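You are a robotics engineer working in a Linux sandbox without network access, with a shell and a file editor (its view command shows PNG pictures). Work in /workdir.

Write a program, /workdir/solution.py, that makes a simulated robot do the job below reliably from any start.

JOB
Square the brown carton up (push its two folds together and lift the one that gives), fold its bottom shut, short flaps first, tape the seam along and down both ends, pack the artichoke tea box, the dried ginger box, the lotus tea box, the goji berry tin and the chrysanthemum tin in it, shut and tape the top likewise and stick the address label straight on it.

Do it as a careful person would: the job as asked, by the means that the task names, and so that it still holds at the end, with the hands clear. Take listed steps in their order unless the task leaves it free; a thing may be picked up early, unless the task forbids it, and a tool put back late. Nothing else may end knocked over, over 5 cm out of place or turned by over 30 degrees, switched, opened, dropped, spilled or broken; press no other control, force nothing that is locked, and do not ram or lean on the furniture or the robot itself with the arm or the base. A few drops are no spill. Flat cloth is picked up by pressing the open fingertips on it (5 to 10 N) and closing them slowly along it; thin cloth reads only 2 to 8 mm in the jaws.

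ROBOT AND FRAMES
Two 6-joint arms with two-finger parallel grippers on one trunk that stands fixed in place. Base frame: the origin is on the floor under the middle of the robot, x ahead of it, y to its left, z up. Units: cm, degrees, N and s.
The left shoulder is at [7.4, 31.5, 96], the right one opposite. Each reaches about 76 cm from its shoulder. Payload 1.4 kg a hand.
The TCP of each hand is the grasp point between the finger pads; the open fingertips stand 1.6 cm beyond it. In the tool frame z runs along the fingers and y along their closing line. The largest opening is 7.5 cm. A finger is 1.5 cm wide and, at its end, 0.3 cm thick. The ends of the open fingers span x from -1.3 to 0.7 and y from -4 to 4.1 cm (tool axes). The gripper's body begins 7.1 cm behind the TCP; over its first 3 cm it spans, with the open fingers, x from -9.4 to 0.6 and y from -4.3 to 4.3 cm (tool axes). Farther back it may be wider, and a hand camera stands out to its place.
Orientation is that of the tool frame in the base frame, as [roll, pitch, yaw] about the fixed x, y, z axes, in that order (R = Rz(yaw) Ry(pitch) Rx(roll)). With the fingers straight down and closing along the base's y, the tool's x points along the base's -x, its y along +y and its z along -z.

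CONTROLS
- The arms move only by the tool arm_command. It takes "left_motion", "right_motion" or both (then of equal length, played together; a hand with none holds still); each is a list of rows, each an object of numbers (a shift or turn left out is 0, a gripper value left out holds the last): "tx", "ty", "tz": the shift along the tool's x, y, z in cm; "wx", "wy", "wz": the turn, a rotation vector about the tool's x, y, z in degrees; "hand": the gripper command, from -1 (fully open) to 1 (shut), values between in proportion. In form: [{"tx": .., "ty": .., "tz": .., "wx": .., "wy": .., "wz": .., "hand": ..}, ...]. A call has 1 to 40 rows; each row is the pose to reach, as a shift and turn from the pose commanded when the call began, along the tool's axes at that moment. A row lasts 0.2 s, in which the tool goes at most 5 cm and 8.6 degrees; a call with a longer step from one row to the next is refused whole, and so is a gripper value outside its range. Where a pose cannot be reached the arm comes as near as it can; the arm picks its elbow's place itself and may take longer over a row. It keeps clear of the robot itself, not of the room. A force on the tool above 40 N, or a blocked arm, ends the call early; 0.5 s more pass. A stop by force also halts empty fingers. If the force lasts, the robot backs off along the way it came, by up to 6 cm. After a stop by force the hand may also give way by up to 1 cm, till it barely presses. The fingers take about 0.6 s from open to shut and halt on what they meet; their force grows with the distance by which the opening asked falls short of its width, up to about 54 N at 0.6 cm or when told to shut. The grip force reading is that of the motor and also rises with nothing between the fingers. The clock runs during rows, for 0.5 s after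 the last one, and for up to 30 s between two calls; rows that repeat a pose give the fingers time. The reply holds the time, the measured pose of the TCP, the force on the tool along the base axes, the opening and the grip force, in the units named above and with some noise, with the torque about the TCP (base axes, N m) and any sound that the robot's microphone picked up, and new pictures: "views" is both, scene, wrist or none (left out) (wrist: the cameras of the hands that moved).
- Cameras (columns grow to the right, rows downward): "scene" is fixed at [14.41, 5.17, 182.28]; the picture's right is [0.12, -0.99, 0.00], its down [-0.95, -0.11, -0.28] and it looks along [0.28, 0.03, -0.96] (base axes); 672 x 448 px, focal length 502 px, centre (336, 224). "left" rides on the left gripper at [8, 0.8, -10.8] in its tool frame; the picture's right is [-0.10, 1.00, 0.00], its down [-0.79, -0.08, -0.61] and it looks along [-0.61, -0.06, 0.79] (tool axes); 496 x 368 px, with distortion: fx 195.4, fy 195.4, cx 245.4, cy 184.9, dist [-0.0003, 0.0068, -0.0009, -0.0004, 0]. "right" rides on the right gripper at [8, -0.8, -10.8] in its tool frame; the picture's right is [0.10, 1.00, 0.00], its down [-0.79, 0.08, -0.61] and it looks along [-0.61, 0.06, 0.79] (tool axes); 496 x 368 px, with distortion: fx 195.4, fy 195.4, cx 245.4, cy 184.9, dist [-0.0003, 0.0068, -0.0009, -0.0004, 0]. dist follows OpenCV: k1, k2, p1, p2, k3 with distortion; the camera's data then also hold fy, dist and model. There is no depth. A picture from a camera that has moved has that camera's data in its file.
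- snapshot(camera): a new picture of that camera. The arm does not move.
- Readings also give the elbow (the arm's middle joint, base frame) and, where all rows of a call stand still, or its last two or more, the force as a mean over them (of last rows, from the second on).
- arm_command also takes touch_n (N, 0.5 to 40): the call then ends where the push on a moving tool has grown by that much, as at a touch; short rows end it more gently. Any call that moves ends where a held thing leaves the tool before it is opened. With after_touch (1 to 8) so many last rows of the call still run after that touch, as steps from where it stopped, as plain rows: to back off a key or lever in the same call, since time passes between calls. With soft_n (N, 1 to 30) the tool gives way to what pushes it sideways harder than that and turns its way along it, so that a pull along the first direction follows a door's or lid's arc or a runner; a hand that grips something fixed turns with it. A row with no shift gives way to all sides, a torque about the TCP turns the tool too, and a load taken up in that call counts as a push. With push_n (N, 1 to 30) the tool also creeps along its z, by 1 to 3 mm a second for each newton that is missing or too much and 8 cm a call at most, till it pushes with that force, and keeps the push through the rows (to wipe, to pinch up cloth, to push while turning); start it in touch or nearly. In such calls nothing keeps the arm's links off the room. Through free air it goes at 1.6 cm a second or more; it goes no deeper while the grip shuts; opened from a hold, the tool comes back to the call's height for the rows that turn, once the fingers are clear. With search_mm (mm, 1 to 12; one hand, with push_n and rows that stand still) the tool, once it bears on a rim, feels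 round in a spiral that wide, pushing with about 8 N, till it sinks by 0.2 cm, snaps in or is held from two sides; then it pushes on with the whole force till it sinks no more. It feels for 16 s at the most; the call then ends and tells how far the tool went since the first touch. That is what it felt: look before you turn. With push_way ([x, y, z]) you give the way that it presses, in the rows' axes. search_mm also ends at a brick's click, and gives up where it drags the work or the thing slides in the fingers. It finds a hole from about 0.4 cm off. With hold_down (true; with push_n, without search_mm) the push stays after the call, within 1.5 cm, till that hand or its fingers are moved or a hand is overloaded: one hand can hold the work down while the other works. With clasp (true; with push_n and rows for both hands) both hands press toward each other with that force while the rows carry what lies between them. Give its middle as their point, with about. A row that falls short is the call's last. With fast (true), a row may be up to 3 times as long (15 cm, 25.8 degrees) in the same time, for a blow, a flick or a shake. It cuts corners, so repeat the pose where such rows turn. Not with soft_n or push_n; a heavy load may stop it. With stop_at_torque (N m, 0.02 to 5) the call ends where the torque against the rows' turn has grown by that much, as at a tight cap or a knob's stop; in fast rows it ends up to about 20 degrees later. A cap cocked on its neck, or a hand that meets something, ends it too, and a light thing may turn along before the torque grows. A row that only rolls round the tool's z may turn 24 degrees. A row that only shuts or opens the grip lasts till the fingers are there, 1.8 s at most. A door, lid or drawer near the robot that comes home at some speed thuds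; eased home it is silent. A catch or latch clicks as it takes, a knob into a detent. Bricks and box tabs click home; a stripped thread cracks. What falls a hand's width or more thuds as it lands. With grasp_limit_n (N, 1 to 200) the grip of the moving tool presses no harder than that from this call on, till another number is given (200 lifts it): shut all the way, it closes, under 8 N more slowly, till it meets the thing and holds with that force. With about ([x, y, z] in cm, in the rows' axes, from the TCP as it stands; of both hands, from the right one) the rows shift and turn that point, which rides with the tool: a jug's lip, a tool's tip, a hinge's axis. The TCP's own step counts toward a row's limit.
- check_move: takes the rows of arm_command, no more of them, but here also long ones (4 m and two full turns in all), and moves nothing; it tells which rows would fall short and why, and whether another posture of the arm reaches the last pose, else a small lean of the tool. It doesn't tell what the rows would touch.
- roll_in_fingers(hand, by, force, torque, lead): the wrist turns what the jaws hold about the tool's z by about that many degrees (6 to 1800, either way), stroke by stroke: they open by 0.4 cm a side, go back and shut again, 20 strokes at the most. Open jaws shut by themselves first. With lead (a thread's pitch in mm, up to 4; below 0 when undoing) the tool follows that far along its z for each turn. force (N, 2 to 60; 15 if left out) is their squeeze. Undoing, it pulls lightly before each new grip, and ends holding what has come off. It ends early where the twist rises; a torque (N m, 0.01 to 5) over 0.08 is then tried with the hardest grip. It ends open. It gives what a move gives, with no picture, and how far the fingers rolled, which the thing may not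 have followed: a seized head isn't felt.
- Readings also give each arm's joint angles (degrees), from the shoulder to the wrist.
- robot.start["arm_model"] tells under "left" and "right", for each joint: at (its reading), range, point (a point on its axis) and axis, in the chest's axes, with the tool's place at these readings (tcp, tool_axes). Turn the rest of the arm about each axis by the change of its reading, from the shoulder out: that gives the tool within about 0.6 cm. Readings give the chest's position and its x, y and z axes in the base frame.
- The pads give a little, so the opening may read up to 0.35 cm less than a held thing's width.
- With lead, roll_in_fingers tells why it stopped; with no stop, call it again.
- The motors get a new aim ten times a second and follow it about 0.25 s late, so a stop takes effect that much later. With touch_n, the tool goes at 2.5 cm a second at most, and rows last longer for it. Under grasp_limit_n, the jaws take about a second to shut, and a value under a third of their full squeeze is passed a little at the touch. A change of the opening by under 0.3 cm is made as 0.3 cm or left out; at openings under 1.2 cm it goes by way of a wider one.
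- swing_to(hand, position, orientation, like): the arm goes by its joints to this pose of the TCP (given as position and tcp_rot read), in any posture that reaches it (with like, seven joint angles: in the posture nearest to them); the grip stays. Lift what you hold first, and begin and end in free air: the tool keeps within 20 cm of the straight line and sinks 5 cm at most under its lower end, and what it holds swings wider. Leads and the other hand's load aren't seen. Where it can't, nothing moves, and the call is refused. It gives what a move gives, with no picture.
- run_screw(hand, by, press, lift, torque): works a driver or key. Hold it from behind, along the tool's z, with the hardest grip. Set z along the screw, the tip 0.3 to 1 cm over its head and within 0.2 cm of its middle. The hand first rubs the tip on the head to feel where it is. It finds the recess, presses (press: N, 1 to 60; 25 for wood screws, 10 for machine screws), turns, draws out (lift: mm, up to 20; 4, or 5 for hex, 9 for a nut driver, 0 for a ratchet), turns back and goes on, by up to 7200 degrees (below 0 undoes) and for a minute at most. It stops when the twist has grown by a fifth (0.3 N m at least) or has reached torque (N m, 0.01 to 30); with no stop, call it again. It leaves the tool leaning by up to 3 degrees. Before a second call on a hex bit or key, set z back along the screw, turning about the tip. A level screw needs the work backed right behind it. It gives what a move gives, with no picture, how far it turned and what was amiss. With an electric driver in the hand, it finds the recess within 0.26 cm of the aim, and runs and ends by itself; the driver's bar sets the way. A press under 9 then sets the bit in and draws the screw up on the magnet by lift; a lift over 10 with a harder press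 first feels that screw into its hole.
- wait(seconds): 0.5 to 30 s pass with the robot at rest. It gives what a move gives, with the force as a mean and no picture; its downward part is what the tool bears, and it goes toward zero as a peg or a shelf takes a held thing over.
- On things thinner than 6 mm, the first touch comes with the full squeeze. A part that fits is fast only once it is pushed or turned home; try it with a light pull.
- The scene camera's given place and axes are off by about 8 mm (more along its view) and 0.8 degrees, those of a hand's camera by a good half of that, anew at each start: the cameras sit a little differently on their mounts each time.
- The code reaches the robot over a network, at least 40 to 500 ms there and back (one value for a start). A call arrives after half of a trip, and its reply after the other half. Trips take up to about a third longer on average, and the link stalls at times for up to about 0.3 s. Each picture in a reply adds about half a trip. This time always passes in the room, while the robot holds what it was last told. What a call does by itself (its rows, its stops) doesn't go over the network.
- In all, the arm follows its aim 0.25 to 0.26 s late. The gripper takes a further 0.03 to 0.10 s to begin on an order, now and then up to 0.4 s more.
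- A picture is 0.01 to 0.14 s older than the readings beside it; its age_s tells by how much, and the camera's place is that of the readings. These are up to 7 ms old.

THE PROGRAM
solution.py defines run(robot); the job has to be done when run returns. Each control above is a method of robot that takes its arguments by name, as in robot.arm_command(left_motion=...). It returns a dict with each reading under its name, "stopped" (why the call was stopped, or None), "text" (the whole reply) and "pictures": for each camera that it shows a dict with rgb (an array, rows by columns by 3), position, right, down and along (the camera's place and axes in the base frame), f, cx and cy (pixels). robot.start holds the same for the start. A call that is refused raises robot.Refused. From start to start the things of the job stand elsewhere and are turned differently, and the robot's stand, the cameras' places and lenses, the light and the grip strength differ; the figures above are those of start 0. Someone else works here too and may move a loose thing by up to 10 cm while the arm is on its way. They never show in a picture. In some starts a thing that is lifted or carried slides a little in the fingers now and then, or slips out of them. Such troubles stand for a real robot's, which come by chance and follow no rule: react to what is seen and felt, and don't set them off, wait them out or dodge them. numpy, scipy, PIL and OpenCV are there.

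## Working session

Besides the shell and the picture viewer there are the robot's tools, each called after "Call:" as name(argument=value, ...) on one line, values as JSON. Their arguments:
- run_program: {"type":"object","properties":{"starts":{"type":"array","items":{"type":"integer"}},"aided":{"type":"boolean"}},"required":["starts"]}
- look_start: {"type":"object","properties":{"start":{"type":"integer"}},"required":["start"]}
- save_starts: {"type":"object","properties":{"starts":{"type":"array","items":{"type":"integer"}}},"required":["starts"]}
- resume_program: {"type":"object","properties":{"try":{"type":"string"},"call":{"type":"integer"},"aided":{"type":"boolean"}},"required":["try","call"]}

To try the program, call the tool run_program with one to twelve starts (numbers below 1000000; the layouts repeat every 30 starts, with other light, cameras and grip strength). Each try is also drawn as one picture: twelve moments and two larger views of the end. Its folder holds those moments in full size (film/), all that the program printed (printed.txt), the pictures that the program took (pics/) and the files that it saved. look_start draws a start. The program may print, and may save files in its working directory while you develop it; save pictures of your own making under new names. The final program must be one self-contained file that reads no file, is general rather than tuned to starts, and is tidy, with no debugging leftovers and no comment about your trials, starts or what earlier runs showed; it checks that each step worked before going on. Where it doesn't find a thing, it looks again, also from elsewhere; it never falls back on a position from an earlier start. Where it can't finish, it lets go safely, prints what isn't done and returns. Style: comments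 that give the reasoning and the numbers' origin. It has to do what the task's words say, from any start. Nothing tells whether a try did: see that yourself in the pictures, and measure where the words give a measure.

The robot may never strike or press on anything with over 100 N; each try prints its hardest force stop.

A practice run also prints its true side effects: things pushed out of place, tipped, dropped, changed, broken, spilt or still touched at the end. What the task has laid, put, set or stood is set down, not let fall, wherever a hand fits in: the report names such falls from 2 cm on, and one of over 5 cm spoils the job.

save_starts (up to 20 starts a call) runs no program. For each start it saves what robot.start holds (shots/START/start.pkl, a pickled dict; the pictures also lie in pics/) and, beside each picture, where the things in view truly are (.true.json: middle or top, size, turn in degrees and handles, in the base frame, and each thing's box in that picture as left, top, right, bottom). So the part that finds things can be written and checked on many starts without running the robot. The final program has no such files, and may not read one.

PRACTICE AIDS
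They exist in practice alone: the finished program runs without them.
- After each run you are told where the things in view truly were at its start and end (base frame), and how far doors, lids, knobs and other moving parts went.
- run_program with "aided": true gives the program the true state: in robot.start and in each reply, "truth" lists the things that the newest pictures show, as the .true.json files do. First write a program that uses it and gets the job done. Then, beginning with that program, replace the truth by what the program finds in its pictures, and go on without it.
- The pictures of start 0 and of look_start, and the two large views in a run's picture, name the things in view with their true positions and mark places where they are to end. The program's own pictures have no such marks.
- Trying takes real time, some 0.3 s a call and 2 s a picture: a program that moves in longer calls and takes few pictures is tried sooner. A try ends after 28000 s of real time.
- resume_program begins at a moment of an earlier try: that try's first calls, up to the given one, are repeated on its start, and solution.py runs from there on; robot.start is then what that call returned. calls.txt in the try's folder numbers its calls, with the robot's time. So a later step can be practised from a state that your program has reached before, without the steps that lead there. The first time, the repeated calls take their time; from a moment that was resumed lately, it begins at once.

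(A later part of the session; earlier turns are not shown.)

```bash
cd /workdir; cat src/c_move.py
```

```text
# ---------------------------------------------------------------- moving the arms

STIFFNESS = vec(80, 80, 80, 10, 10, 10)  # N m per radian, from how far the tool gives under a known force
ROW_S, CALL_ROWS = 0.2, 40
CLEAR, APART = 3, 7  # gaps kept on the way: to things, and between the arms (the robot itself halts at 5)


class Trouble(Exception):
    """A step has not worked."""


def other(side):
    return 'right' if side == 'left' else 'left'


class Arms:
    """Moves the arms to poses in the base frame. The joints are soft, so the pose sent (the
    aim) lies beyond the pose wanted (the goal) by what the push and the load will bend them."""

    def __init__(self, robot, obstacles):
        self.robot, self.obstacles, self.reply = robot, obstacles, robot.start
        self.chain = {s: Chain(robot.start, s) for s in SIDES}
        self.fault = {s: np.zeros(6) for s in SIDES}  # what the joints' readings are off by; the cameras find it
        self.read = {s: self.reading(s) for s in SIDES}
        self.goal, self.aim = dict(self.read), dict(self.read)
        self.adrift = set()  # arms whose aim the robot has changed on its own
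        self.load = dict.fromkeys(SIDES)  # a weight as an upward force, and its point in the tool frame
        self.held = dict.fromkeys(SIDES, np.zeros((0, 4)))  # balls in the tool frame
        self.rips = 0  # how often the microphone has heard tape come off the roll
        self.dice = np.random.default_rng(0)

    def call(self, control, **args):
        try:
            self.reply = getattr(self.robot, control)(**args)
        except self.robot.Refused as refusal:
            raise Trouble('the robot has refused a move: %s' % refusal)
        self.read = {s: self.reading(s) for s in SIDES}
        self.rips += len(re.findall(r'\brip\b', self.reply['text']))
        trace(self, control, self.reply)  #D
        return self.reply

    def reading(self, side):
        angles = self.reply[side + '_tcp_rot']
        return Pose(self.reply[side + '_position'], Rotation.from_euler('xyz', angles, degrees=True).as_matrix())

    def pose(self, side):
        """Where the tool truly is."""
        chain, q = self.chain[side], np.array(self.reply[side + '_joint angles'])[JOINTS]
        read, true = chain.poses([q, q + self.fault[side]])
        return true @ read.inv() @ self.read[side]

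    def tip(self, side):
        return self.pose(side) @ TIP

    def width(self, side):
        return self.reply[side + '_width']

    def hand(self, side):
        return np.vstack([hand_balls(self.width(side)), self.held[side]])

    def balls(self, side, pose):
        return self.chain[side].body(self.chain[side].solve([pose]), self.hand(side))

    def aims(self, side, goals):
        chain, aims = self.chain[side], []
        for goal, q in zip(goals, chain.solve(goals)):
            now, bend = chain.pose(q), -self.fault[side]
            for force, at in filter(None, (goal.push, self.load[side])):
                points, axes = chain.links(q)
                bend = bend + np.degrees(np.cross(axes, (now @ at - points) / 100) @ force / STIFFNESS)
            aims.append(chain.pose(q + bend) @ now.inv() @ goal)
        return aims

    def move(self, **args):
        if not self.try_move(**args):
            raise Trouble('an arm was held up')

    def try_move(self, speed=20, spin=40, opening=None, late=False, rest=0, one_call=False, **args):
        """Straight lines through the poses given as left= and right= (cm/s and degrees/s, for all or for each; faster if it has to be
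        one call), then so many rows of rest. The fingers take their opening at once, or late. Tells whether the arms went all the way."""
        goals = {s: args.pop(s) for s in SIDES if s in args}
        goals = {s: [g] if isinstance(g, Pose) else g for s, g in goals.items()}
        ways = {s: [self.aim[s], *self.aims(s, g)] for s, g in goals.items()}
        for haste in np.arange(1, 1.5, 0.04):
            rows = {s: r + r[-1:] * rest for s, r in rows_along(ways, haste * np.array(speed), spin).items()}
            count = max(map(len, rows.values()))
            if count <= CALL_ROWS or not one_call:
                break
        for first in range(0, count, CALL_ROWS):
            part = {s: r[first:first + CALL_ROWS] for s, r in rows.items()}
            reply = self.call('arm_command', **{s + '_motion': [self.row(s, pose, None if late and k < count - 3 else opening)
                                                                for k, pose in enumerate(part[s], first)] for s in part}, **args)
            self.goal.update({s: goals[s][-1] for s in part})
            self.aim.update({s: part[s][-1] for s in part})
            if reply['stopped'] or 'out of reach' in reply['text']:
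                for s in SIDES if reply['stopped'] else part:
                    self.lose_aim(s, part.get(s), reply)
                return False
        return True

    def lose_aim(self, side, rows, reply):
        """After a stop the robot keeps both tools where they are; after a row out of reach, it aims about at that row."""
        short = re.search(r'out of reach[^\n]*?row (\d+)', reply['text'])
        self.goal[side] = self.pose(side)
        if short and not reply['stopped']:
            self.aim[side] = rows[min(max(int(short[1]) - 2, 0), len(rows) - 1)]
        else:
            self.aim[side], = self.aims(side, [self.goal[side]])
        self.adrift.add(side)

    def row(self, side, pose, opening):
        step = self.aim[side].inv() @ pose
        row = dict(zip(('tx', 'ty', 'tz', 'wx', 'wy', 'wz'), map(float, np.r_[step.p, turn_of(step.R)].round(4))))
        if opening and side in opening:
            row['hand'] = float(np.clip(1 - 2 * opening[side] / 7.5, -1, 1))
        return row

    def grip(self, side, opening, **args):
        """Under a force limit the fingers creep, so this waits till they are there or stand still."""
        for _ in range(5):
            before = self.width(side)
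            self.try_move(**{side: self.goal[side]}, opening={side: opening}, rest=2, **args)
            if min(abs(self.width(side) - before) - 0.1, abs(self.width(side) - opening) - 0.5) < 0:
                break
        return self.width(side)

    def wait(self, seconds):
        self.call('wait', seconds=seconds)

    def regain_aim(self, side):
        """Rows count from the robot's aim; swing_to sets that outright. Only in free air."""
        aim, = self.aims(side, [self.goal[side]])
        with contextlib.suppress(Trouble):
            if not self.call('swing_to', hand=side, position=aim.p.tolist(), like=self.reply[side + '_joint angles'],
                             orientation=Rotation.from_matrix(aim.R).as_euler('xyz', degrees=True).tolist())['stopped']:
                self.aim[side] = aim
                self.adrift.discard(side)
                return
        self.goal[side] = self.pose(side)
        self.aim[side], = self.aims(side, [self.goal[side]])

    def travel(self, opening=None, **goals):
        """Through free air to these poses, round whatever is in the way; both arms at once where they can.
        The fingers move only at the end, lest they shut on something in passing."""
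        for _ in range(3):
            for side in sorted(self.adrift & set(goals)):
                self.regain_aim(side)
            blocks = self.obstacles()
            if len(goals) == 2 and self.together(goals, blocks, opening) or self.in_turn(goals, blocks, opening):
                astray = {s for s in goals if self.pose(s).gap(goals[s])[0] > 2.5}  # they come to rest within 1.5 cm of a true aim
                note('ASTRAY', astray) if astray else DEV.update(rest=max(DEV.get('rest', 0), *[self.pose(s).gap(goals[s])[0] for s in goals]))  #D
                if not astray:
                    return
                self.adrift |= astray
            else:  # off what it has met, or in from the end of its reach
                met = self.reply['stopped']
                if met and 'left the tool' in met:
                    raise Trouble('a thing has slipped out of the fingers')
                for side in sorted(self.adrift & set(goals)):
                    pose = self.pose(side)
                    self.try_move(**{side: pose + (2 * Z if met else 4 * unit(self.chain[side].points[1] - pose.p))}, speed=8)
        raise Trouble('an arm cannot get where it has to go')

    def in_turn(self, goals, blocks, opening):
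        order = sorted(goals, key=lambda s: -gap_between(self.balls(s, goals[s]), self.balls(other(s), self.goal[other(s)]))[0])
        return all(self.follow({s: self.route(s, goals[s], blocks, self.balls(other(s), self.goal[other(s)]))}, opening) for s in order)

    def together(self, goals, blocks, opening):
        routes = {s: self.route(s, goals[s], blocks, None) for s in SIDES}
        count = max(rows[-1] for _, rows, _ in routes.values())
        left, right = (self.chain[s].body(resample(*routes[s][:2], count), self.hand(s)) for s in SIDES)
        gaps = gap_between(left, right)
        return gaps.min() > min(APART, gaps[0], gaps[-1]) - 0.5 and self.follow(routes, opening)

    def follow(self, routes, opening):
        count = max(rows[-1] for _, rows, _ in routes.values())
        ways = {s: self.chain[s].poses(resample(Q, rows, count))[1:-1] + [goal] for s, (Q, rows, goal) in routes.items()}
        return self.try_move(**ways, speed=24, spin=42, opening=opening, late=True)

    def route(self, side, goal, blocks, other_arm):
        """The way on which the joints turn evenly if that is free, else the best of many ways
        over two points in between. Gives postures, the rows it takes to get to each, and the goal."""
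        chain, start = self.chain[side], self.goal[side]
        ends = chain.solve([start, goal])
        best = np.linspace(*ends, 4)
        cost, = self.shortfall(side, best[None], blocks, other_arm)
        for spread in (6, 10, 14, 5, 3):
            if cost <= 0:
                break
            shifts = self.dice.normal(0, spread / 2, (40, 2, 3)) + [0, 0, 0.7 * spread]
            if spread > 5:
                bases = [start.toward(goal, share) for pair in self.dice.uniform(0, 0.35, (40, 2)) for share in (pair[0], 1 - pair[1])]
            else:
                bases, shifts = chain.poses(best[1:3]) * 40, shifts - [0, 0, 0.5 * spread]
            vias = chain.solve([base + shift for base, shift in zip(bases, shifts.reshape(-1, 3))])
            vias = np.clip(vias, chain.low + [4, 4, 10, 4, 4, 4], chain.high - 4).reshape(40, 2, 6)
            ways = np.concatenate([np.tile(ends[0], (40, 1, 1)), vias, np.tile(ends[1], (40, 1, 1))], 1)
            costs = self.shortfall(side, ways, blocks, other_arm)
            pick = np.argmin(costs + 1e-4 * np.linalg.norm(np.diff(ways, axis=1), axis=2).sum(1))
            if costs[pick] < cost:
                best, cost = ways[pick], costs[pick]
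        if cost > 0: note('route', side, 'short by %.1f' % cost)  #D
        Q = np.vstack([np.linspace(a, b, 12, endpoint=False) for a, b in zip(best, best[1:])] + [ends[1:]])
        poses = chain.poses(Q)
        steps = [a.gap(b) for a, b in zip(poses, poses[1:])]
        return Q, np.cumsum([0] + [max(far / 4.2, round_ / 7.6, 1e-6) for far, round_ in steps]), goal

    def shortfall(self, side, ways, blocks, other_arm):
        """By how much each way comes too near to anything. Near its ends it may be as near as they are."""
        shares = np.linspace(0, 1, 9, endpoint=False)[:, None]
        Q = (ways[:, :-1, None] * (1 - shares) + ways[:, 1:, None] * shares).reshape(len(ways), -1, 6)
        Q = np.concatenate([Q, ways[:, -1:]], 1)
        balls = self.chain[side].body(Q.reshape(-1, 6), self.hand(side))[:, 4:]
        gaps = [block.gap(balls) - CLEAR for block in blocks]
        if other_arm is not None:
            gaps.append(gap_between(balls, other_arm) - APART)
        gaps = np.reshape(gaps, (-1, *Q.shape[:2]))
        places = balls[:, :, :3].mean(1).reshape(*Q.shape[:2], 3)
        wanted = np.minimum(0, np.minimum(*(gaps[..., k, None] + 0.1 * np.linalg.norm(places - places[:, k, None], axis=2) for k in (0, -1))))
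        return np.maximum(wanted - 0.4 - gaps, 0).max((0, 2))

    def ease(self, side, poses, blocks, hand):
        """How comfortable poses are: the gap to things in cm, or less if a joint is near its end (8 degrees count 1 cm)."""
        chain = self.chain[side]
        Q = chain.solve(poses)
        balls = chain.body(Q, hand)[:, 4:]
        return np.min([chain.margin(Q) / 8] + [block.gap(balls) for block in blocks], axis=0)


def rows_along(ways, speed, spin):
    """The arms pass their poses together; one that has fewer waits at its last."""
    rows = {s: [] for s in ways}
    for k, (pace, rate, _) in enumerate(np.broadcast(speed, spin, range(max(map(len, ways.values())) - 1))):
        legs = {s: (way[min(k, len(way) - 1)], way[min(k + 1, len(way) - 1)]) for s, way in ways.items()}
        far, round_ = np.max([a.gap(b) for a, b in legs.values()], axis=0)
        count = max(1, math.ceil(max(far / pace, round_ / rate) / ROW_S - 1e-6))
        for s, (a, b) in legs.items():
            rows[s] += [a.toward(b, (i + 1) / count) for i in range(count)]
    return rows


def resample(Q, rows, count):
    at = np.linspace(0, rows[-1], max(2, math.ceil(count) + 1))
    return np.column_stack([np.interp(at, rows, q) for q in Q.T])
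```

```bash
cd /workdir; grep -c "leant" runs/05[0-9]_*/log.txt runs/06*/log.txt runs/07*/log.txt 2>/dev/null | grep -v ":0"; grep -h "leant" runs/05[5-9]_*/log.txt runs/06*/log.txt runs/07*/log.txt | cut -c1-230; sed -n '/def tape/,/def lay_down/p' src/g_job.py
```

```text
runs/055_start123/log.txt:1
runs/055_start137/log.txt:1
runs/055_start141/log.txt:2
runs/055_start143/log.txt:1
runs/055_start144/log.txt:1
runs/055_start148/log.txt:1
runs/059_start151/log.txt:1
runs/059_start152/log.txt:1
runs/059_start154/log.txt:2
runs/059_start156/log.txt:3
runs/059_start157/log.txt:2
runs/059_start158/log.txt:1
runs/059_start173/log.txt:1
runs/060_start187/log.txt:1
runs/062_start457/log.txt:1
runs/072_start727/log.txt:4
   >> 239  the left forearm leant on something, up to 6 N
   >> 230  the left forearm leant on something, up to 7 N
   >> 258  the left forearm leant on something, up to 5 N
   >> 259  the left forearm leant on something, up to 9 N
   >> 268  the left forearm leant on something, up to 6 N
   >> 212  the left forearm leant on something, up to 8 N
   >> 287  the left forearm leant on something, up to 5 N
   >> 232  the left forearm leant on something, up to 9 N
   >> 212  the left forearm leant on something, up to 4 N
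   >> 221  the left forearm leant on something, up to 4 N
   >> 222  the left forearm leant on something, up to 8 N
   >> 268  the left forearm leant on something, up to 4 N
   >> 269  the left forearm leant on something, up to 9 N
   >> 270  the left forearm leant on something, up to 5 N
   >> 254  the left forearm leant on something, up to 4 N
   >> 255  the left forearm leant on something, up to 8 N
   >> 273  the left forearm leant on something, up to 5 N
   >> 268 stopped in row 1 (left hand): the arm was blocked (hand on something outside); the commanded pose is now the measured one the left forearm leant on something, up to 12 N
   >> 273  the left forearm leant on something, up to 12 N
   >> 460  the left forearm leant on something, up to 7 N heard: rip, rip, snap, rip, snap
   >> 453 stopped in row 33 (left hand): the arm was blocked; the commanded pose is now the measured one the left forearm leant on something, up to 16 N heard: rip, rip, snap, rip
   >> 454 stopped in row 4 (left hand): the arm was blocked; the commanded pose is now the measured one the left forearm leant on something, up to 19 N
   >> 456 stopped in row 4 (left hand): the arm was blocked; the commanded pose is now the measured one the left forearm leant on something, up to 13 N
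   >> 459  the left forearm leant on something, up to 13 N heard: snap
    def tape(self):
        """A short piece holds the flaps, so that the right hand can get out of the way of the whole strip."""
        if not self.flaps_held and not self.taped:
            self.fold_shut()
        if self.flaps_held or not self.check_tape():
            if not self.flaps_held:
                self.press_seam()
            self.take_gun()
            if self.flaps_held:
                self.tack()
            self.lay_strip()
            self.put_back('tape gun')
            if not self.check_tape():
                self.bad_strips += 1
                raise Trouble('the tape does not cover the seam and both ends')
        self.bad_strips = 0

    def check_flaps(self):
        """The long flaps come up together, and the pictures may show it of only one."""
        self.taped = min(self.flap('near'), self.flap('far')) > 72
        self.carton.set_flaps(90, *OUT)
        if not self.taped:
            raise Trouble('the tape does not hold the flaps')

    def too_low(self):
        """By how much the roller is lower than the joints tell; for when it bears on the top."""
        return np.clip(self.roller()[2] - TOP, -1, 2)

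    def press_seam(self):
        """Under too little tape the flaps gape, and stay as they are put. Tape takes only if both lie flat."""
        self.arms.travel(SHUT, left=self.carton.rim @ holding_long(6), right=REST['right'])
        dab = ((2.8, 0), (0, 0), (0, 11), (0, 11), (0, 0), (2.8, 0))
        self.arms.move(left=[self.carton.rim @ holding_long(up, force, x) for x in (-1.3, 1.3) for up, force in dab], speed=6)

    def tack(self):
        """The 7 cm that hold the flaps give two or three rips."""
        arms = self.arms
        if 'right' in arms.adrift:
            raise Trouble('the right hand has let the flaps go')
        self.bring_gun(left=self.gun_aloft(2, 15))
        for step in SIDESTEPS:
            gun, rips = functools.partial(self.with_gun, x=0.5 + step), arms.rips  # the push bends the arm toward the robot
            arms.try_move(left=[gun(2, TOP + 3, 15), gun(2, TOP + 0.2, 15), gun(2, TOP + 0.5, 15, 0, 5)], speed=(8, 4, 4), rest=2)
            top = TOP + self.too_low()
            arms.try_move(left=[gun(9, top, 18, 1, 5), gun(9.4, top + 1, 18), gun(9.4, top + 13, 20), self.gun_aloft(6, 25)],
                          speed=(4, 4, 8, 14))  # the tape tears on the blade once 12 cm hang free
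            self.check_held('tape gun')
            if arms.rips > rips + 1 or 'right' in arms.adrift:
                break
            note('TACK AGAIN')  #D
            arms.move(left=self.gun_aloft(2, 15))
        arms.move(right=[self.carton.rim @ pressing('far') + up * Z for up in (0, 5)], speed=5)
        self.flaps_held = False
        self.see(scan=['near', 'far'])
        self.check_flaps()

    def run_gun(self, stations, raised=0):
        poses = [self.with_gun(y, z + raised, lean, onward, down, x) for x, y, z, lean, onward, down, _ in stations]
        last = [self.gun_aloft(6, 25)] * (stations is TAPE_LEFT)
        return self.arms.try_move(left=poses + last, speed=[station[-1] for station in stations] + [16] * len(last), one_call=not last)

    def brace(self, before, stretch):
        way = [bracing(before), bracing(before, 1.5)] if before else []
        way += [bracing(stretch, 1.2), bracing(stretch, -0.3), bracing(stretch, 0, 10)]
        self.arms.move(right=[self.carton.rim @ pose for pose in way], speed=7)

    def lay_strip(self):
        """The first two stretches are one call each and end with the roller on the top, which then bears the gun (see aloft)."""
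        arms, before, raised = self.arms, None, 0
        self.bring_gun(dict(right=0), left=self.gun_aloft(-3, 12), right=self.carton.rim @ bracing('right', 3))
        for stretch, stations in dict(right=TAPE_RIGHT, top=TAPE_TOP, left=TAPE_LEFT).items():
            self.brace(before, stretch)
            done, before = self.run_gun(stations, raised), stretch
            show(self, 'ran ' + stretch, f1(self.roller()))  #D
            self.check_held('tape gun')
            _, y, z = self.roller()
            if not done or z < TOP - 1.8 or y < stations[-1][1] - 1.2 and stretch != 'left':  # it may catch on a corner
                arms.try_move(left=[arms.pose('left') + 12 * Z, self.gun_aloft(0, 20, 6)], speed=10)  # tears the tape off
                raise Trouble('the roller has left its way')
            raised = self.too_low()
        arms.move(right=[self.carton.rim @ bracing('left', up) for up in (0, 3)], speed=8)

    def check_tape(self):
        """In turn each hand looks at its end wall; the scene camera sees the top past one or the other."""
        top, tails = np.array([(x, y, CARD / 2) for x in (-0.8, 0.8) for y in range(-10, 11, 2)]), []
        seam = np.full(len(top), np.nan)
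        for side in ('right', 'left'):
            wall, rim = OUT[side] * (LONG / 2 + CARD), self.carton.rim
            self.approach(SHUT, ['near', 'far'], **{**REST, side: self.viewpoint(side, rim @ (wall - 2 * Z), rim.R @ OUT[side])})
            self.check_flaps()
            rim = self.carton.rim
            aside, tail = rim.R @ (4.8 * X), wall + [(x, 0, -z) for x in (-0.6, 0.6) for z in (1, 2, 3)]
            seam = np.fmax(seam, self.eyes.tint(rim @ top, aside, Z))
            tails.append(self.eyes.tint(rim @ tail, aside, rim.R @ OUT[side]))
            note('  tail', side, digits(self.eyes.tint(rim @ (wall + [(0, 0, -z) for z in np.arange(0.5, 8, 0.5)]), aside, rim.R @ OUT[side])))  #D
        note('tape', *map(digits, (seam, *tails[::-1])))  #D
        return all((tint < 0.1).mean() < 0.15 for tint in (seam, *tails))  # tape gives 0.3, and half of that where it glares

    # ------------------------------------------------------------ packing

    def pack_next(self):
        """The nearest first, as the hand reaches over its place for the others."""
        shoulder, self.taped = self.arms.chain['left'].points[0], False
        name = min((name for name in GOODS if name not in self.packed), key=lambda name: norm(self.world.places[name].p - shoulder))
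        if not self.in_carton(name):
            self.put_in(name, SLOTS['box' if GOODS[name] is BOX else 'tin'][sum(GOODS[other] is GOODS[name] for other in self.packed)])
        self.packed.append(name)
        if len(self.packed) == len(GOODS):  # from here on they are hidden
            self.world.places = {name: place for name, place in self.world.places.items() if name not in GOODS}

    def way_to(self, name, pitch):
        """Across a box or a tin, from the easiest side. Far out the hand comes a little askew, which
        the box follows as the fingers shut, and leans toward it. Farther still, it is drawn nearer first."""
        place, size, chain = self.world.places[name], GOODS[name], self.arms.chain['left']
        yaws = np.add.outer((0, 180), (-20, -10, 0, 10, 20)).ravel() if size is BOX else range(0, 360, 15)
        ways = np.array([(yaw, lean) for yaw in yaws for lean in range(-20, 21, 5)])
        upright = Pose(R=tool(0, pitch)) @ Pose(PAD * (pitch == 0) * X)
        steps = [upright @ Pose(-7 * Z) + 3 * Z, upright + 4.5 * Z, upright]  # the camera looks along the fingers
        leads = [[Pose(GRIP_UP * Z, turn(yaw * Z) @ turn(lean * X)) @ step for step in steps] for yaw, lean in ways]
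        eases = self.ease_to_reach(name, [lead + [lead[-1] + 7 * Z] for lead in leads], size[1] + 1.6)
        pick = int(np.argmax(np.minimum(eases, 1.5) - 0.04 * abs(ways[:, 1]) - 0.015 * abs(wrap(ways[:, 0], 180)) * (size is BOX)))
        note('grasp', name, ways[pick], 'ease %.1f' % eases[pick])  #D
        if chain.solve([place @ pose for pose in leads[pick]])[:, 2].min() > chain.low[2] + 3:  # the elbow still has some bend
            return leads[pick]
        self.draw_nearer(name)
        return self.way_to(name, pitch)

    def ease_to_reach(self, name, ways, opening):
        poses = [self.world.places[name] @ pose for way in ways for pose in way]
        blocks = self.world.room(without=[name]) + list(self.carton.plates().values())
        return self.arms.ease('left', poses, blocks, hand_balls(opening)).reshape(len(ways), -1).min(1)

    def way_to_hook(self, name):
        place = self.world.places[name]
        away = Pose(R=place.R.T @ turn(heading(place.p - self.arms.chain['left'].points[0]) * Z))
        ways = [[away @ hooking(pitch, spin, *step) for step in ((5, 8), (0, 3.5), (0, 0), (DRAWN, 0))] for pitch in (45, 50, 55, 60) for spin in (90, -90)]
        eases = self.ease_to_reach(name, ways, 0)
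        note('hook', name, eases.round(1))  #D
        return ways[int(np.argmax(np.minimum(eases, 1)))][:3]

    def draw_nearer(self, name):
        hook = self.reach_for(name, 'left', 0, lambda: self.way_to_hook(name))
        place = self.world.places[name]
        pull = DRAWN * unit((self.arms.chain['left'].points[0] - place.p) * (1, 1, 0))
        self.arms.try_move(left=[place @ hook + shift for shift in (pull, 0.9 * pull, 0.9 * pull + 5 * Z)], speed=6)
        show(self, 'drawn', name)  #D
        self.world.places[name] = place + 0.9 * pull
        self.seek(name)
        if (self.world.places[name].p - place.p) @ pull < DRAWN ** 2 / 3:
            raise Trouble('the %s is out of reach' % name)

    def in_carton(self, name):
        x, y, z = self.carton.rim.inv() @ self.world.places[name].p
        return name in GOODS and abs(x) < WIDE / 2 and abs(y) < LONG / 2 and z < 0

    def grasp(self, name, pitch):
        grip = self.reach_for(name, 'left', 7.2, lambda: self.way_to(name, pitch))
        if not 3.6 < self.arms.grip('left', 0, grasp_limit_n=12) < 6.2:
            self.arms.grip('left', 7.2, grasp_limit_n=200)
            raise Trouble('the %s is not between the fingers' % name)
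        show(self, 'grip', name)  #D
        return grip

    def slide_nearer(self, name, grip):
        """In the fingers, to the nearest place that a packed thing has left free. Tells whether there was one."""
        arms, place = self.arms, self.world.places[name]
        blocks = self.world.room(without=[name]) + list(self.carton.plates().values())
        shifts = [(self.homes[packed].p - place.p) * (1, 1, 0) for packed in self.packed if packed in self.homes]
        free = [shift for shift in shifts if min(block.gap(beads(place.p, place.p + shift, 3.5, 6)) for block in blocks) > 0]
        if free:
            shift = min(free, key=norm)
            arms.try_move(left=[place @ grip + step for step in (0.8 * Z, shift + 0.8 * Z, shift)], speed=6)
            self.world.places[name] = place + shift
            arms.grip('left', 7.2, grasp_limit_n=200)
            arms.try_move(left=place @ grip + shift + 6 * Z, speed=10)
            show(self, 'slid', name)  #D
        return bool(free)

    def put_in(self, name, slot):
        arms = self.arms
        arms.travel(right=REST['right'])
        grip = self.grasp(name, slot[2])
        # A leaning hand may get only two edges, from which the thing could fall. The jaws then read wider than it is.
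        if arms.width('left') > GRIPPED[name] + 0.25 and self.slide_nearer(name, grip):
            grip = self.grasp(name, slot[2])
        self.hold(name, 'left', grip, beads(*np.outer((-1, 1), X) * (GOODS[name][0] - GRIPPED[name]) / 2, 2.9, 2))
        arms.try_move(left=arms.goal['left'] + 7 * Z, speed=10)
        self.check_held(name)
        self.approach(left=self.carton.rim @ packing(slot, OVER_FLAPS))
        self.check_held(name)
        rim = self.carton.rim
        arms.try_move(left=[rim @ packing(slot, up) for up in (OVER_FLAPS - 1, 11, 5)], speed=10)
        film(self); show(self, 'in', name)  #D
        arms.try_move(left=rim @ packing(slot, -0.4), speed=5, rest=1)
        show(self, 'set', name)  #D
        set_down = arms.width('left') > GRIPPED[name] - 1
        self.release(name, rim @ Pose([slot[0], slot[1], FLOOR + BOX[2] / 2], turn(90 * Z)))
        arms.grip('left', max(arms.width('left'), GRIPPED[name]) + 0.8, grasp_limit_n=200)
        arms.try_move(left=[rim @ packing(slot, up) for up in (5, 11, OVER_FLAPS)], speed=12)
        seen_inside = self.eyes.look_at(name, 'scene', 'left', within=5) and self.in_carton(name)
        show_look(self, name); show(self, 'out', name)  #D
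        if not set_down and not seen_inside:  # it is dark in there, so the fingers' word is enough
            self.world.fallen.add(name)
            self.seek(name)
            raise Trouble('the %s has slipped out' % name)

    # ------------------------------------------------------------ the label

    def way_to_label(self):
        blocks = self.world.room(without=['address label', 'label feeder']) + list(self.carton.plates().values())
        poses = [self.world.places['address label'] @ (grip + shift) for grip in LABEL_GRIPS for shift in (0 * X, -4 * X, 8 * Z - 4 * X)]
        eases = self.arms.ease('right', poses, blocks, hand_balls(3)).reshape(-1, 3).min(1)
        note('grasp label', int(np.argmax(np.minimum(eases, 1.5))), 'ease %.1f' % eases.max())  #D
        return [LABEL_GRIPS[int(np.argmax(np.minimum(eases, 1.5)))] - back * X for back in (4.5, 2, 0)]

    def take_label(self):
        arms, name = self.arms, 'address label'
        arms.travel(left=REST['left'])
        grip = self.label_grip = self.reach_for(name, 'right', 3.5, self.way_to_label)
        label = self.world.places[name]
        arms.grip('right', 0)
        show(self, 'label', name)  #D
        arms.try_move(right=[label @ (grip + shift) for shift in ((-0.5, 0, 1.5), (-2, 0, 5), (-4, 0, 9))], speed=5)
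        self.hold(name, 'right', tilted(grip, 102), np.vstack([beads((-4, y, 0), (4.5, y, 0), 2, 3) for y in (-2, 2)]))  # it droops by 12 degrees
        self.eyes.doubt(name, (0.5, 0.5, 0.5, 8, 0, 3))
        show(self, 'peeled', name)  #D
        self.eyes.take('scene', 'right')
        bare = self.eyes.shows('dark', label @ np.array([(x, y, 0) for x in (1, 3, 5) for y in (-2.5, 0, 2.5)]), Z)
        note('feeder', bare.round(1))  #D
        if (bare > 0.5).sum() < 3 <= (bare < 0.5).sum():
            self.release(name, label)
            raise Trouble('the label is still on the feeder')

    def stick_label(self):
        """The label clings to the lower finger, so the left hand holds it down while that one draws out."""
        arms, name = self.arms, 'address label'
        if name not in self.world.holder:
            self.take_label()
        grip = self.label_grip
        self.approach(dict(left=0), left=self.carton.rim @ smoothing(9, 0, 7), right=self.carton.rim @ labelling(grip, 10))
        rim = self.carton.rim
        show(self, 'over', name)  #D
        arms.try_move(right=[rim @ labelling(grip, up) for up in (4, 2, 1, 0)], speed=5)
        film(self, 'scene', 'left'); show(self, 'down', name)  #D
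        arms.try_move(left=[rim @ smoothing(3, 0, 3), rim @ smoothing(3, 0), rim @ smoothing(3, 0, 0, 6)], speed=6, rest=2)
        show(self, 'held', name)  #D
        arms.try_move(right=rim @ labelling(grip, 0.5), opening=dict(right=1.2), rest=2)
        arms.try_move(right=[rim @ Pose(shift) @ labelling(grip, 0.5) for shift in ((0, -3, 0.2), (0, -6, 1.5), (0, -8, 6))], speed=4)
        self.release(name, rim @ LABEL_PLACE)
        arms.try_move(left=[rim @ smoothing(3, 0), rim @ smoothing(3, 0, 4)], speed=8)
        film(self, 'scene', 'left', 'right'); show(self, 'free', name)  #D

    def smooth_label(self):
        """By dabs: a rubbing fingertip would drag the carton along."""
        arms, name = self.arms, 'address label'
        rim = self.carton.rim
        arms.travel(SHUT, left=rim @ smoothing(3, 0, 5), right=REST['right'])
        arms.move(left=[rim @ smoothing(*dab, up, force) for dab in DABS for up, force in ((1.2, 0), (0, 6), (0, 6), (1.2, 0))], speed=8)
        show(self, 'smoothed', name)  #D
        arms.move(left=rim @ smoothing(0, 0, 8))
        for left in (REST['left'], self.viewpoint('left', rim @ LABEL_PLACE.p, Z)):  # a resting arm may hide it from the scene camera
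            self.approach(left=left, right=REST['right'])
            self.world.places[name] = self.carton.rim @ LABEL_PLACE
            found = self.eyes.look_at(name, *CAMERAS, within=5)
            show_look(self, name)  #D
            if found:
                break
        arms.travel(**REST)
        off, crooked = (self.carton.rim @ LABEL_PLACE).gap(self.world.places[name])
        note('label off %.1f crooked %.1f' % (off, crooked), found)  #D
        if not found or off > 3 or crooked > 8:
            raise Trouble('the label does not lie straight on the carton')
```

```bash
cd /workdir; cat src/b_arm.py src/d_things.py
```

```text
# ---------------------------------------------------------------- the arms' shape and reach

JOINTS = [0, 1, 3, 4, 5, 6]  # the third of the seven readings belongs to no joint
SQUARE = vec(0, 0, 90, 0, 90, 0)  # the posture with the upper arm upright and the rest pointing ahead
WRIST = vec(-4.45, 0, -16.7)  # where the last two axes cross, in the tool frame (arm model)


def beads(a, b, radius, count):
    """Balls (x, y, z, radius) in a row."""
    return np.c_[np.linspace(a, b, count), np.full(count, radius)]


def hand_balls(opening):
    """The gripper in its tool frame: two wedge-shaped fingers, the body and the camera on its stalk."""
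    balls = [beads((8, 0, -10.8), (9, 0, -12.2), 2, 2), beads((1, 0, -13), (6, 0, -13), 1, 3)]
    for s in (1, -1):
        y = s * opening / 2
        balls += [beads((-0.3, y, 1.1), (-0.3, y + s, -6), 0.8, 5), beads((-1.6, y, -0.8), (-7.6, y + s, -6), 0.8, 5),
                  beads((-8.2, 3.4 * s, -7.8), (-0.7, 3.3 * s, -8.3), 1.6, 4), [(-7.9, 3.4 * s, -7.6, 2.2)]]
    return np.vstack(balls)


class Chain:
    """Kinematics of one arm, from the robot's own arm model. Joint angles come in rows."""

    def __init__(self, start, side):
        model, chest = start['arm_model'][side], np.array(start['chest position'])
        self.zero = np.array(model['at'])[JOINTS]
        self.low, self.high = np.array(model['range'])[JOINTS].T
        self.points = np.array(model['point'])[JOINTS] + chest
        self.axes = np.array([unit(model['axis'][j]) for j in JOINTS])
        self.tcp = Pose(np.array(model['tcp']) + chest, nearest_rotation(np.array(model['tool_axes']).T))
        self.points, self.axes, self.tcp, self.zero = *self.links(SQUARE), self.pose(SQUARE), SQUARE
        _, shoulder, elbow, bend, _, _ = self.points
        wrist = self.tcp @ WRIST
        self.upper, self.fore, self.stub = norm(elbow - shoulder), norm(bend - elbow), norm(wrist - bend)
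        self.straight = math.degrees(math.asin((bend - elbow)[2] / self.fore))
        self.low[2] = self.straight + 10  # the elbow keeps some bend, so that it can still give
        # The links as the scene camera shows them, by the joint that each one follows.
        self.balls = {1: beads(shoulder + 9 * Z, elbow, 4.5, 4),
                      2: beads(elbow + [3, 0, 5], bend, 4, 6),
                      3: beads(wrist + 6 * Z, wrist, 3.6, 2),
                      4: beads(wrist + 3 * X, wrist + 6 * X, 3.4, 2)}

    def frames(self, Q):
        """For each joint, how its link has turned and shifted from the square posture."""
        angles = np.radians(np.atleast_2d(Q) - self.zero)[:, :, None, None]
        R, t, frames = np.eye(3), np.zeros(3), []
        for j, (point, axis) in enumerate(zip(self.points, self.axes)):
            K = np.cross(np.eye(3), axis)
            own = np.eye(3) + np.sin(angles[:, j]) * K + (1 - np.cos(angles[:, j])) * (K @ K)
            t, R = t + (R @ (point - own @ point)[..., None])[..., 0], R @ own
            frames.append((R, t))
        return frames

    def links(self, q):
        frames = self.frames(q)
        return (np.array([R[0] @ point + t[0] for (R, t), point in zip(frames, self.points)]),
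                np.array([R[0] @ axis for (R, _), axis in zip(frames, self.axes)]))

    def poses(self, Q):
        return [Pose(t, R) @ self.tcp for R, t in zip(*self.frames(Q)[-1])]

    def pose(self, q):
        return self.poses(q)[0]

    def solve(self, poses):
        """Joint angles for poses, elbow up. A pose too far away gets a straight elbow."""
        R, wrist = np.array([p.R for p in poses]), np.array([p @ WRIST for p in poses]) - self.points[0]
        base = np.arctan2(wrist[:, 1], wrist[:, 0])
        out = np.c_[np.cos(base), np.sin(base), 0 * base]
        along = R[:, :, 2]
        pitch = np.arctan2(-along[:, 2], (along * out).sum(1))
        sway = np.arcsin(np.clip((along * np.cross(Z, out)).sum(1), -1, 1))
        under = -np.sin(pitch)[:, None] * out - np.cos(pitch)[:, None] * Z
        roll = np.arctan2((np.cross(R[:, :, 0], under) * along).sum(1), (R[:, :, 0] * under).sum(1))
        shoulder = self.points[1] - self.points[0]
        r = np.hypot(*wrist.T[:2]) - shoulder[0] - self.stub * np.cos(pitch)
        z = wrist[:, 2] - shoulder[2] + self.stub * np.sin(pitch)
        bend = np.arccos(np.clip((r * r + z * z - self.upper ** 2 - self.fore ** 2) / (2 * self.upper * self.fore), -1, 1))
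        lean = np.arctan2(r, z) - np.arctan2(self.fore * np.sin(bend), self.upper + self.fore * np.cos(bend))
        elbow = bend + math.radians(self.straight)
        sense = np.sign(self.axes[0, 2])  # the two arms count these three joints as mirror images
        return np.degrees(np.c_[sense * base, lean, elbow, pitch - lean - elbow + np.pi / 2, np.pi / 2 - sense * sway, -sense * roll])

    def margin(self, Q):
        """Degrees left to the nearest joint limit."""
        return np.minimum(Q - self.low, self.high - Q).min(-1)

    def body(self, Q, hand):
        """The arm's balls and those given in the tool frame, as (postures, balls, 4)."""
        frames = self.frames(Q)
        parts = [*self.balls.items(), (5, np.c_[self.tcp @ hand[:, :3], hand[:, 3]])]
        centres = np.concatenate([b[:, :3] @ frames[j][0].transpose(0, 2, 1) + frames[j][1][:, None] for j, b in parts], 1)
        radii = np.concatenate([b[:, 3] for _, b in parts])
        return np.dstack([centres, np.broadcast_to(radii, centres.shape[:2])])


class Block:
    """A box to keep clear of: its middle's pose and its size."""

    def __init__(self, pose, size):
        self.pose, self.half = pose, np.asarray(size, float) / 2

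    def gap(self, balls):
        d = abs(self.pose.inv() @ balls[..., :3]) - self.half
        return (np.linalg.norm(np.maximum(d, 0), axis=-1) + np.minimum(d.max(-1), 0) - balls[..., 3]).min(-1)


def gap_between(a, b):
    """The least gap between two sets of balls, posture by posture."""
    squares = (a[..., :3] ** 2).sum(-1)[:, :, None] + (b[..., :3] ** 2).sum(-1)[:, None] - 2 * a[..., :3] @ b[..., :3].transpose(0, 2, 1)
    return (np.sqrt(np.maximum(squares, 0)) - a[:, :, None, 3] - b[:, None, :, 3]).min((1, 2))


# ---------------------------------------------------------------- the things (sizes in cm)

TABLE = 74.0
LONG, WIDE, HIGH, FLAP, CARD = 22.0, 15.0, 10.1, 7.6, 0.35  # the carton: inside length and width, walls, flaps, card
SPRUNG = 52  # degrees that a folded long flap keeps when it is let go
FLAT = 2  # degrees between the walls of the flat carton
OUT = dict(near=-X, left=Y, far=X, right=-Y)  # its walls, as it stands before the robot
ENDS = dict(upper=1, lower=-1)


def spot(x, y, yaw):
    return Pose([x, y, TABLE], turn(yaw * Z))


def yaw_of(pose):
    return heading(pose.R[:, 0])


def hinge(wall):
    """Where a flap turns, seen from the middle of the rim. The short flaps lie one card lower."""
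    return OUT[wall] * (WIDE + CARD) / 2 if wall in ('near', 'far') else OUT[wall] * (LONG + CARD) / 2 - CARD * Z


def on_flap(wall, angle, along, off=0):
    """A point so far along a flap that is folded in by an angle, and so far off its middle plane."""
    return hinge(wall) + along * (Z * cos(angle) - OUT[wall] * sin(angle)) + off * flap_normal(wall, angle)


def flap_normal(wall, angle):
    return OUT[wall] * cos(angle) + Z * sin(angle)


class Carton:
    """The carton as twelve plates. Its own axes: x across, y along the seam, z to the upper end.
    While it lies, that end points at the robot and the far wall is on top."""

    def __init__(self, place, lying=True, shear=FLAT):
        self.place, self.lying, self.shear = place, lying, shear
        self.flaps = {(end, wall): 0.0 for end in ENDS for wall in OUT}

    def copy(self, **changes):
        twin = Carton(self.place, self.lying, self.shear)
        twin.flaps = dict(self.flaps)
        vars(twin).update(changes)
        return twin

    @property
    def shut(self):
        """With one end folded shut it cannot shear."""
        return 90 in self.flaps.values()

    @property
    def pose(self):
        if self.lying:
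            return self.place @ Pose((CARD + WIDE / 2 * sin(self.shear)) * Z, turn(-90 * Y))
        return self.place + (HIGH / 2 + (CARD / 2 if self.flaps['lower', 'near'] else FLAP)) * Z

    @property
    def rim(self):
        return self.pose @ Pose(HIGH / 2 * Z)

    def rim_at(self, wall):
        """The rim's axes as one wall has them: an end wall turns with the shear."""
        middle = Pose(OUT[wall] * LONG / 2)
        return self.rim @ middle @ Pose(R=turn((self.shear - 90) * (wall in SIDES) * Z)) @ middle.inv()

    @property
    def floor(self):
        """Under the middle of the wall that it lies on."""
        return self.place @ Pose(WIDE / 2 * cos(self.shear) * Y)

    def set_flaps(self, angle, *walls):
        self.flaps.update({('upper', wall): angle for wall in walls})

    def turn_over(self):
        """Name its parts anew once it lies with the other end toward the robot."""
        mirror = dict(near='far', far='near', left='left', right='right')
        self.flaps = {(end, wall): self.flaps['lower' if end == 'upper' else 'upper', mirror[wall]] for end, wall in self.flaps}
        self.lying = True

    def plates(self):
        """Each wall and flap as a block whose x is its outward normal."""
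        slant = vec(sin(self.shear), -cos(self.shear), 0)
        plates, pose = {}, self.pose
        for wall, out in OUT.items():
            if wall in ('near', 'far'):
                normal, middle, size, width = out, out[0] * slant * WIDE / 2, (CARD, LONG, HIGH), LONG
            else:
                normal, middle, size, width = out[1] * np.cross(Z, slant), out * LONG / 2, (CARD, WIDE, HIGH - 2 * CARD), WIDE - 2 * CARD
            own = pose @ Pose(middle + normal * CARD / 2, np.column_stack([normal, np.cross(Z, normal), Z]))
            plates[wall] = Block(own, size)
            for end, sign in ENDS.items():
                fold = Pose(sign * size[2] / 2 * Z, turn(-sign * self.flaps[end, wall] * Y))
                plates[end, wall] = Block(own @ fold @ Pose(sign * FLAP / 2 * Z), (CARD, width, FLAP))
        return plates

    def as_seen(self):
        """The same with one lid for the flaps of an end that is shut, as its seam hardly shows."""
        plates = self.plates()
        for end, sign in ENDS.items():
            if all(self.flaps[end, wall] == 90 for wall in OUT):
                plates = {key: plate for key, plate in plates.items() if key[0] != end}
                plates[end] = Block(self.pose @ Pose(sign * HIGH / 2 * Z), (WIDE + 2 * CARD, LONG + CARD, CARD))
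        return plates

    def points(self):
        """Points all over it, as balls of no size."""
        grid = np.array([(0, a, b) for a in np.linspace(-1, 1, 5) for b in (-1, 1)])
        return np.vstack([np.c_[plate.pose @ (grid * plate.half), np.zeros(len(grid))] for plate in self.plates().values()])


# The tape gun's axes: from the middle of its roller, x away from the handle, y toward the roll, z along the roller.
ROLLER_R, GUN_HALF = 1.25, 2.9
GUN_BLOCKS = [((-10.5, 5.9, 0), (10.6, 10.6, 5.8)), ((-2.1, 0.9, 0), (6.8, 4.4, 5.8)), ((-23, 3.1, 0), (13, 2.4, 3))]
GUN_BALLS = np.vstack([beads((0, 0, -1.6), (0, 0, 1.6), ROLLER_R, 2), beads((-3, 1, -1.2), (-3, 1, 1.2), 1.7, 2),
                       beads((-17, 3.1, 0), (-28.5, 3.1, 0), 1.6, 5),
                       [(-10.4 + 2.4 * cos(a), 6 + 2.4 * sin(a), 0, 3) for a in range(0, 360, 60)]])
GUN_WEIGHT, GUN_BALANCE = 4.9, vec(-15.5, 3.8, 0)

BOX, TIN = vec(7.8, 4.6, 4.0), vec(5.3, 5.3, 4.0)
GOODS = {'artichoke tea box': BOX, 'dried ginger box': BOX, 'lotus tea box': BOX, 'goji berry tin': TIN, 'chrysanthemum tin': TIN}
GRIPPED = {'tape gun': 2.2, 'address label': 0, **{name: size[1] for name, size in GOODS.items()}}  # the opening that holds each
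BOARD_TOP = TABLE + 0.8  # the goods stand on a cutting board

# The label's axes: from its middle, x along it into the feeder.
LABEL = vec(11.4, 7.6, 0.04)
LABEL_TOP = TABLE + 7.5
FEEDER, FEEDER_PLACE = vec(10.7, 11.9, 7.3), Pose([2.95, 0, -3.85])

# The table's axes start at its near left corner, and the instruction board's under the middle of its foot.
TABLE_OUTLINE = [(0, 0), (0, -84.4), (32.3, -105.2), (59.8, -105.2), (59.8, 0)]
BOARD, BOARD_LEAN = vec(0.3, 42.2, 30.4), Pose(R=turn(29 * Y)) @ Pose(15.2 * Z)

# What to keep clear of, as (pose, size) in each thing's axes. With the table go the ornament on it and the water cooler beside it.
BLOCKS = {'table': [(Pose([50, -15, 3]), (18, 20, 8)), (Pose([49, -12, 6]), (11, 12, 12)), (Pose([50, 20, 6]), (45, 34, 90))],
          'instruction board': [(BOARD_LEAN, BOARD + 1)],
          'tape gun': [(Pose(middle), size) for middle, size in GUN_BLOCKS],
          'label feeder': [(Pose(-0.4 * X), FEEDER + [1, 0, 0.4])],
          'address label': [(Pose(), LABEL + 0.4 * Z)],
          **{name: [(Pose(), size)] for name, size in GOODS.items()}}
ROBOT = [Block(Pose([4.5, 0, 87]), (24, 84, 5)), Block(Pose([0, 0, 120]), (8, 8, 70))]  # its base plate and camera mast


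class World:
    """Where everything was last seen or put."""

    def __init__(self):
        self.carton = None
        self.places = {}  # of the other things, by name
        self.holder = {}  # the hand that holds a thing; its place is then in that tool's frame
        self.fallen, self.on_end = set(), set()  # the things that have slipped out, and the boxes that have landed on an end

    def room(self, without=()):
        """What stands on and around the table, but for the carton."""
        return ROBOT + [Block(place @ pose, size) for name, place in self.places.items()
                        if name not in without and name not in self.holder for pose, size in BLOCKS[name]]

    def table(self):
        return Block(self.places['table'] @ Pose([30, -52, -2]), (60, 104, 4))

    def obstacles(self):
        if not self.carton:  # nothing is known yet, but nothing on the table is higher than this
            return ROBOT + [Block(Pose([60, 0, TABLE]), (80, 130, 16))]
        return self.room() + [self.table()] + list(self.carton.plates().values())

    def from_edge(self, points):
        """How far points lie inside the table's near edge and its cut right corner."""
        x, y, _ = np.moveaxis(self.places['table'].inv() @ points[..., :3], -1, 0)
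        return np.minimum(x, (y + 84) * cos(32) + x * sin(32))
```

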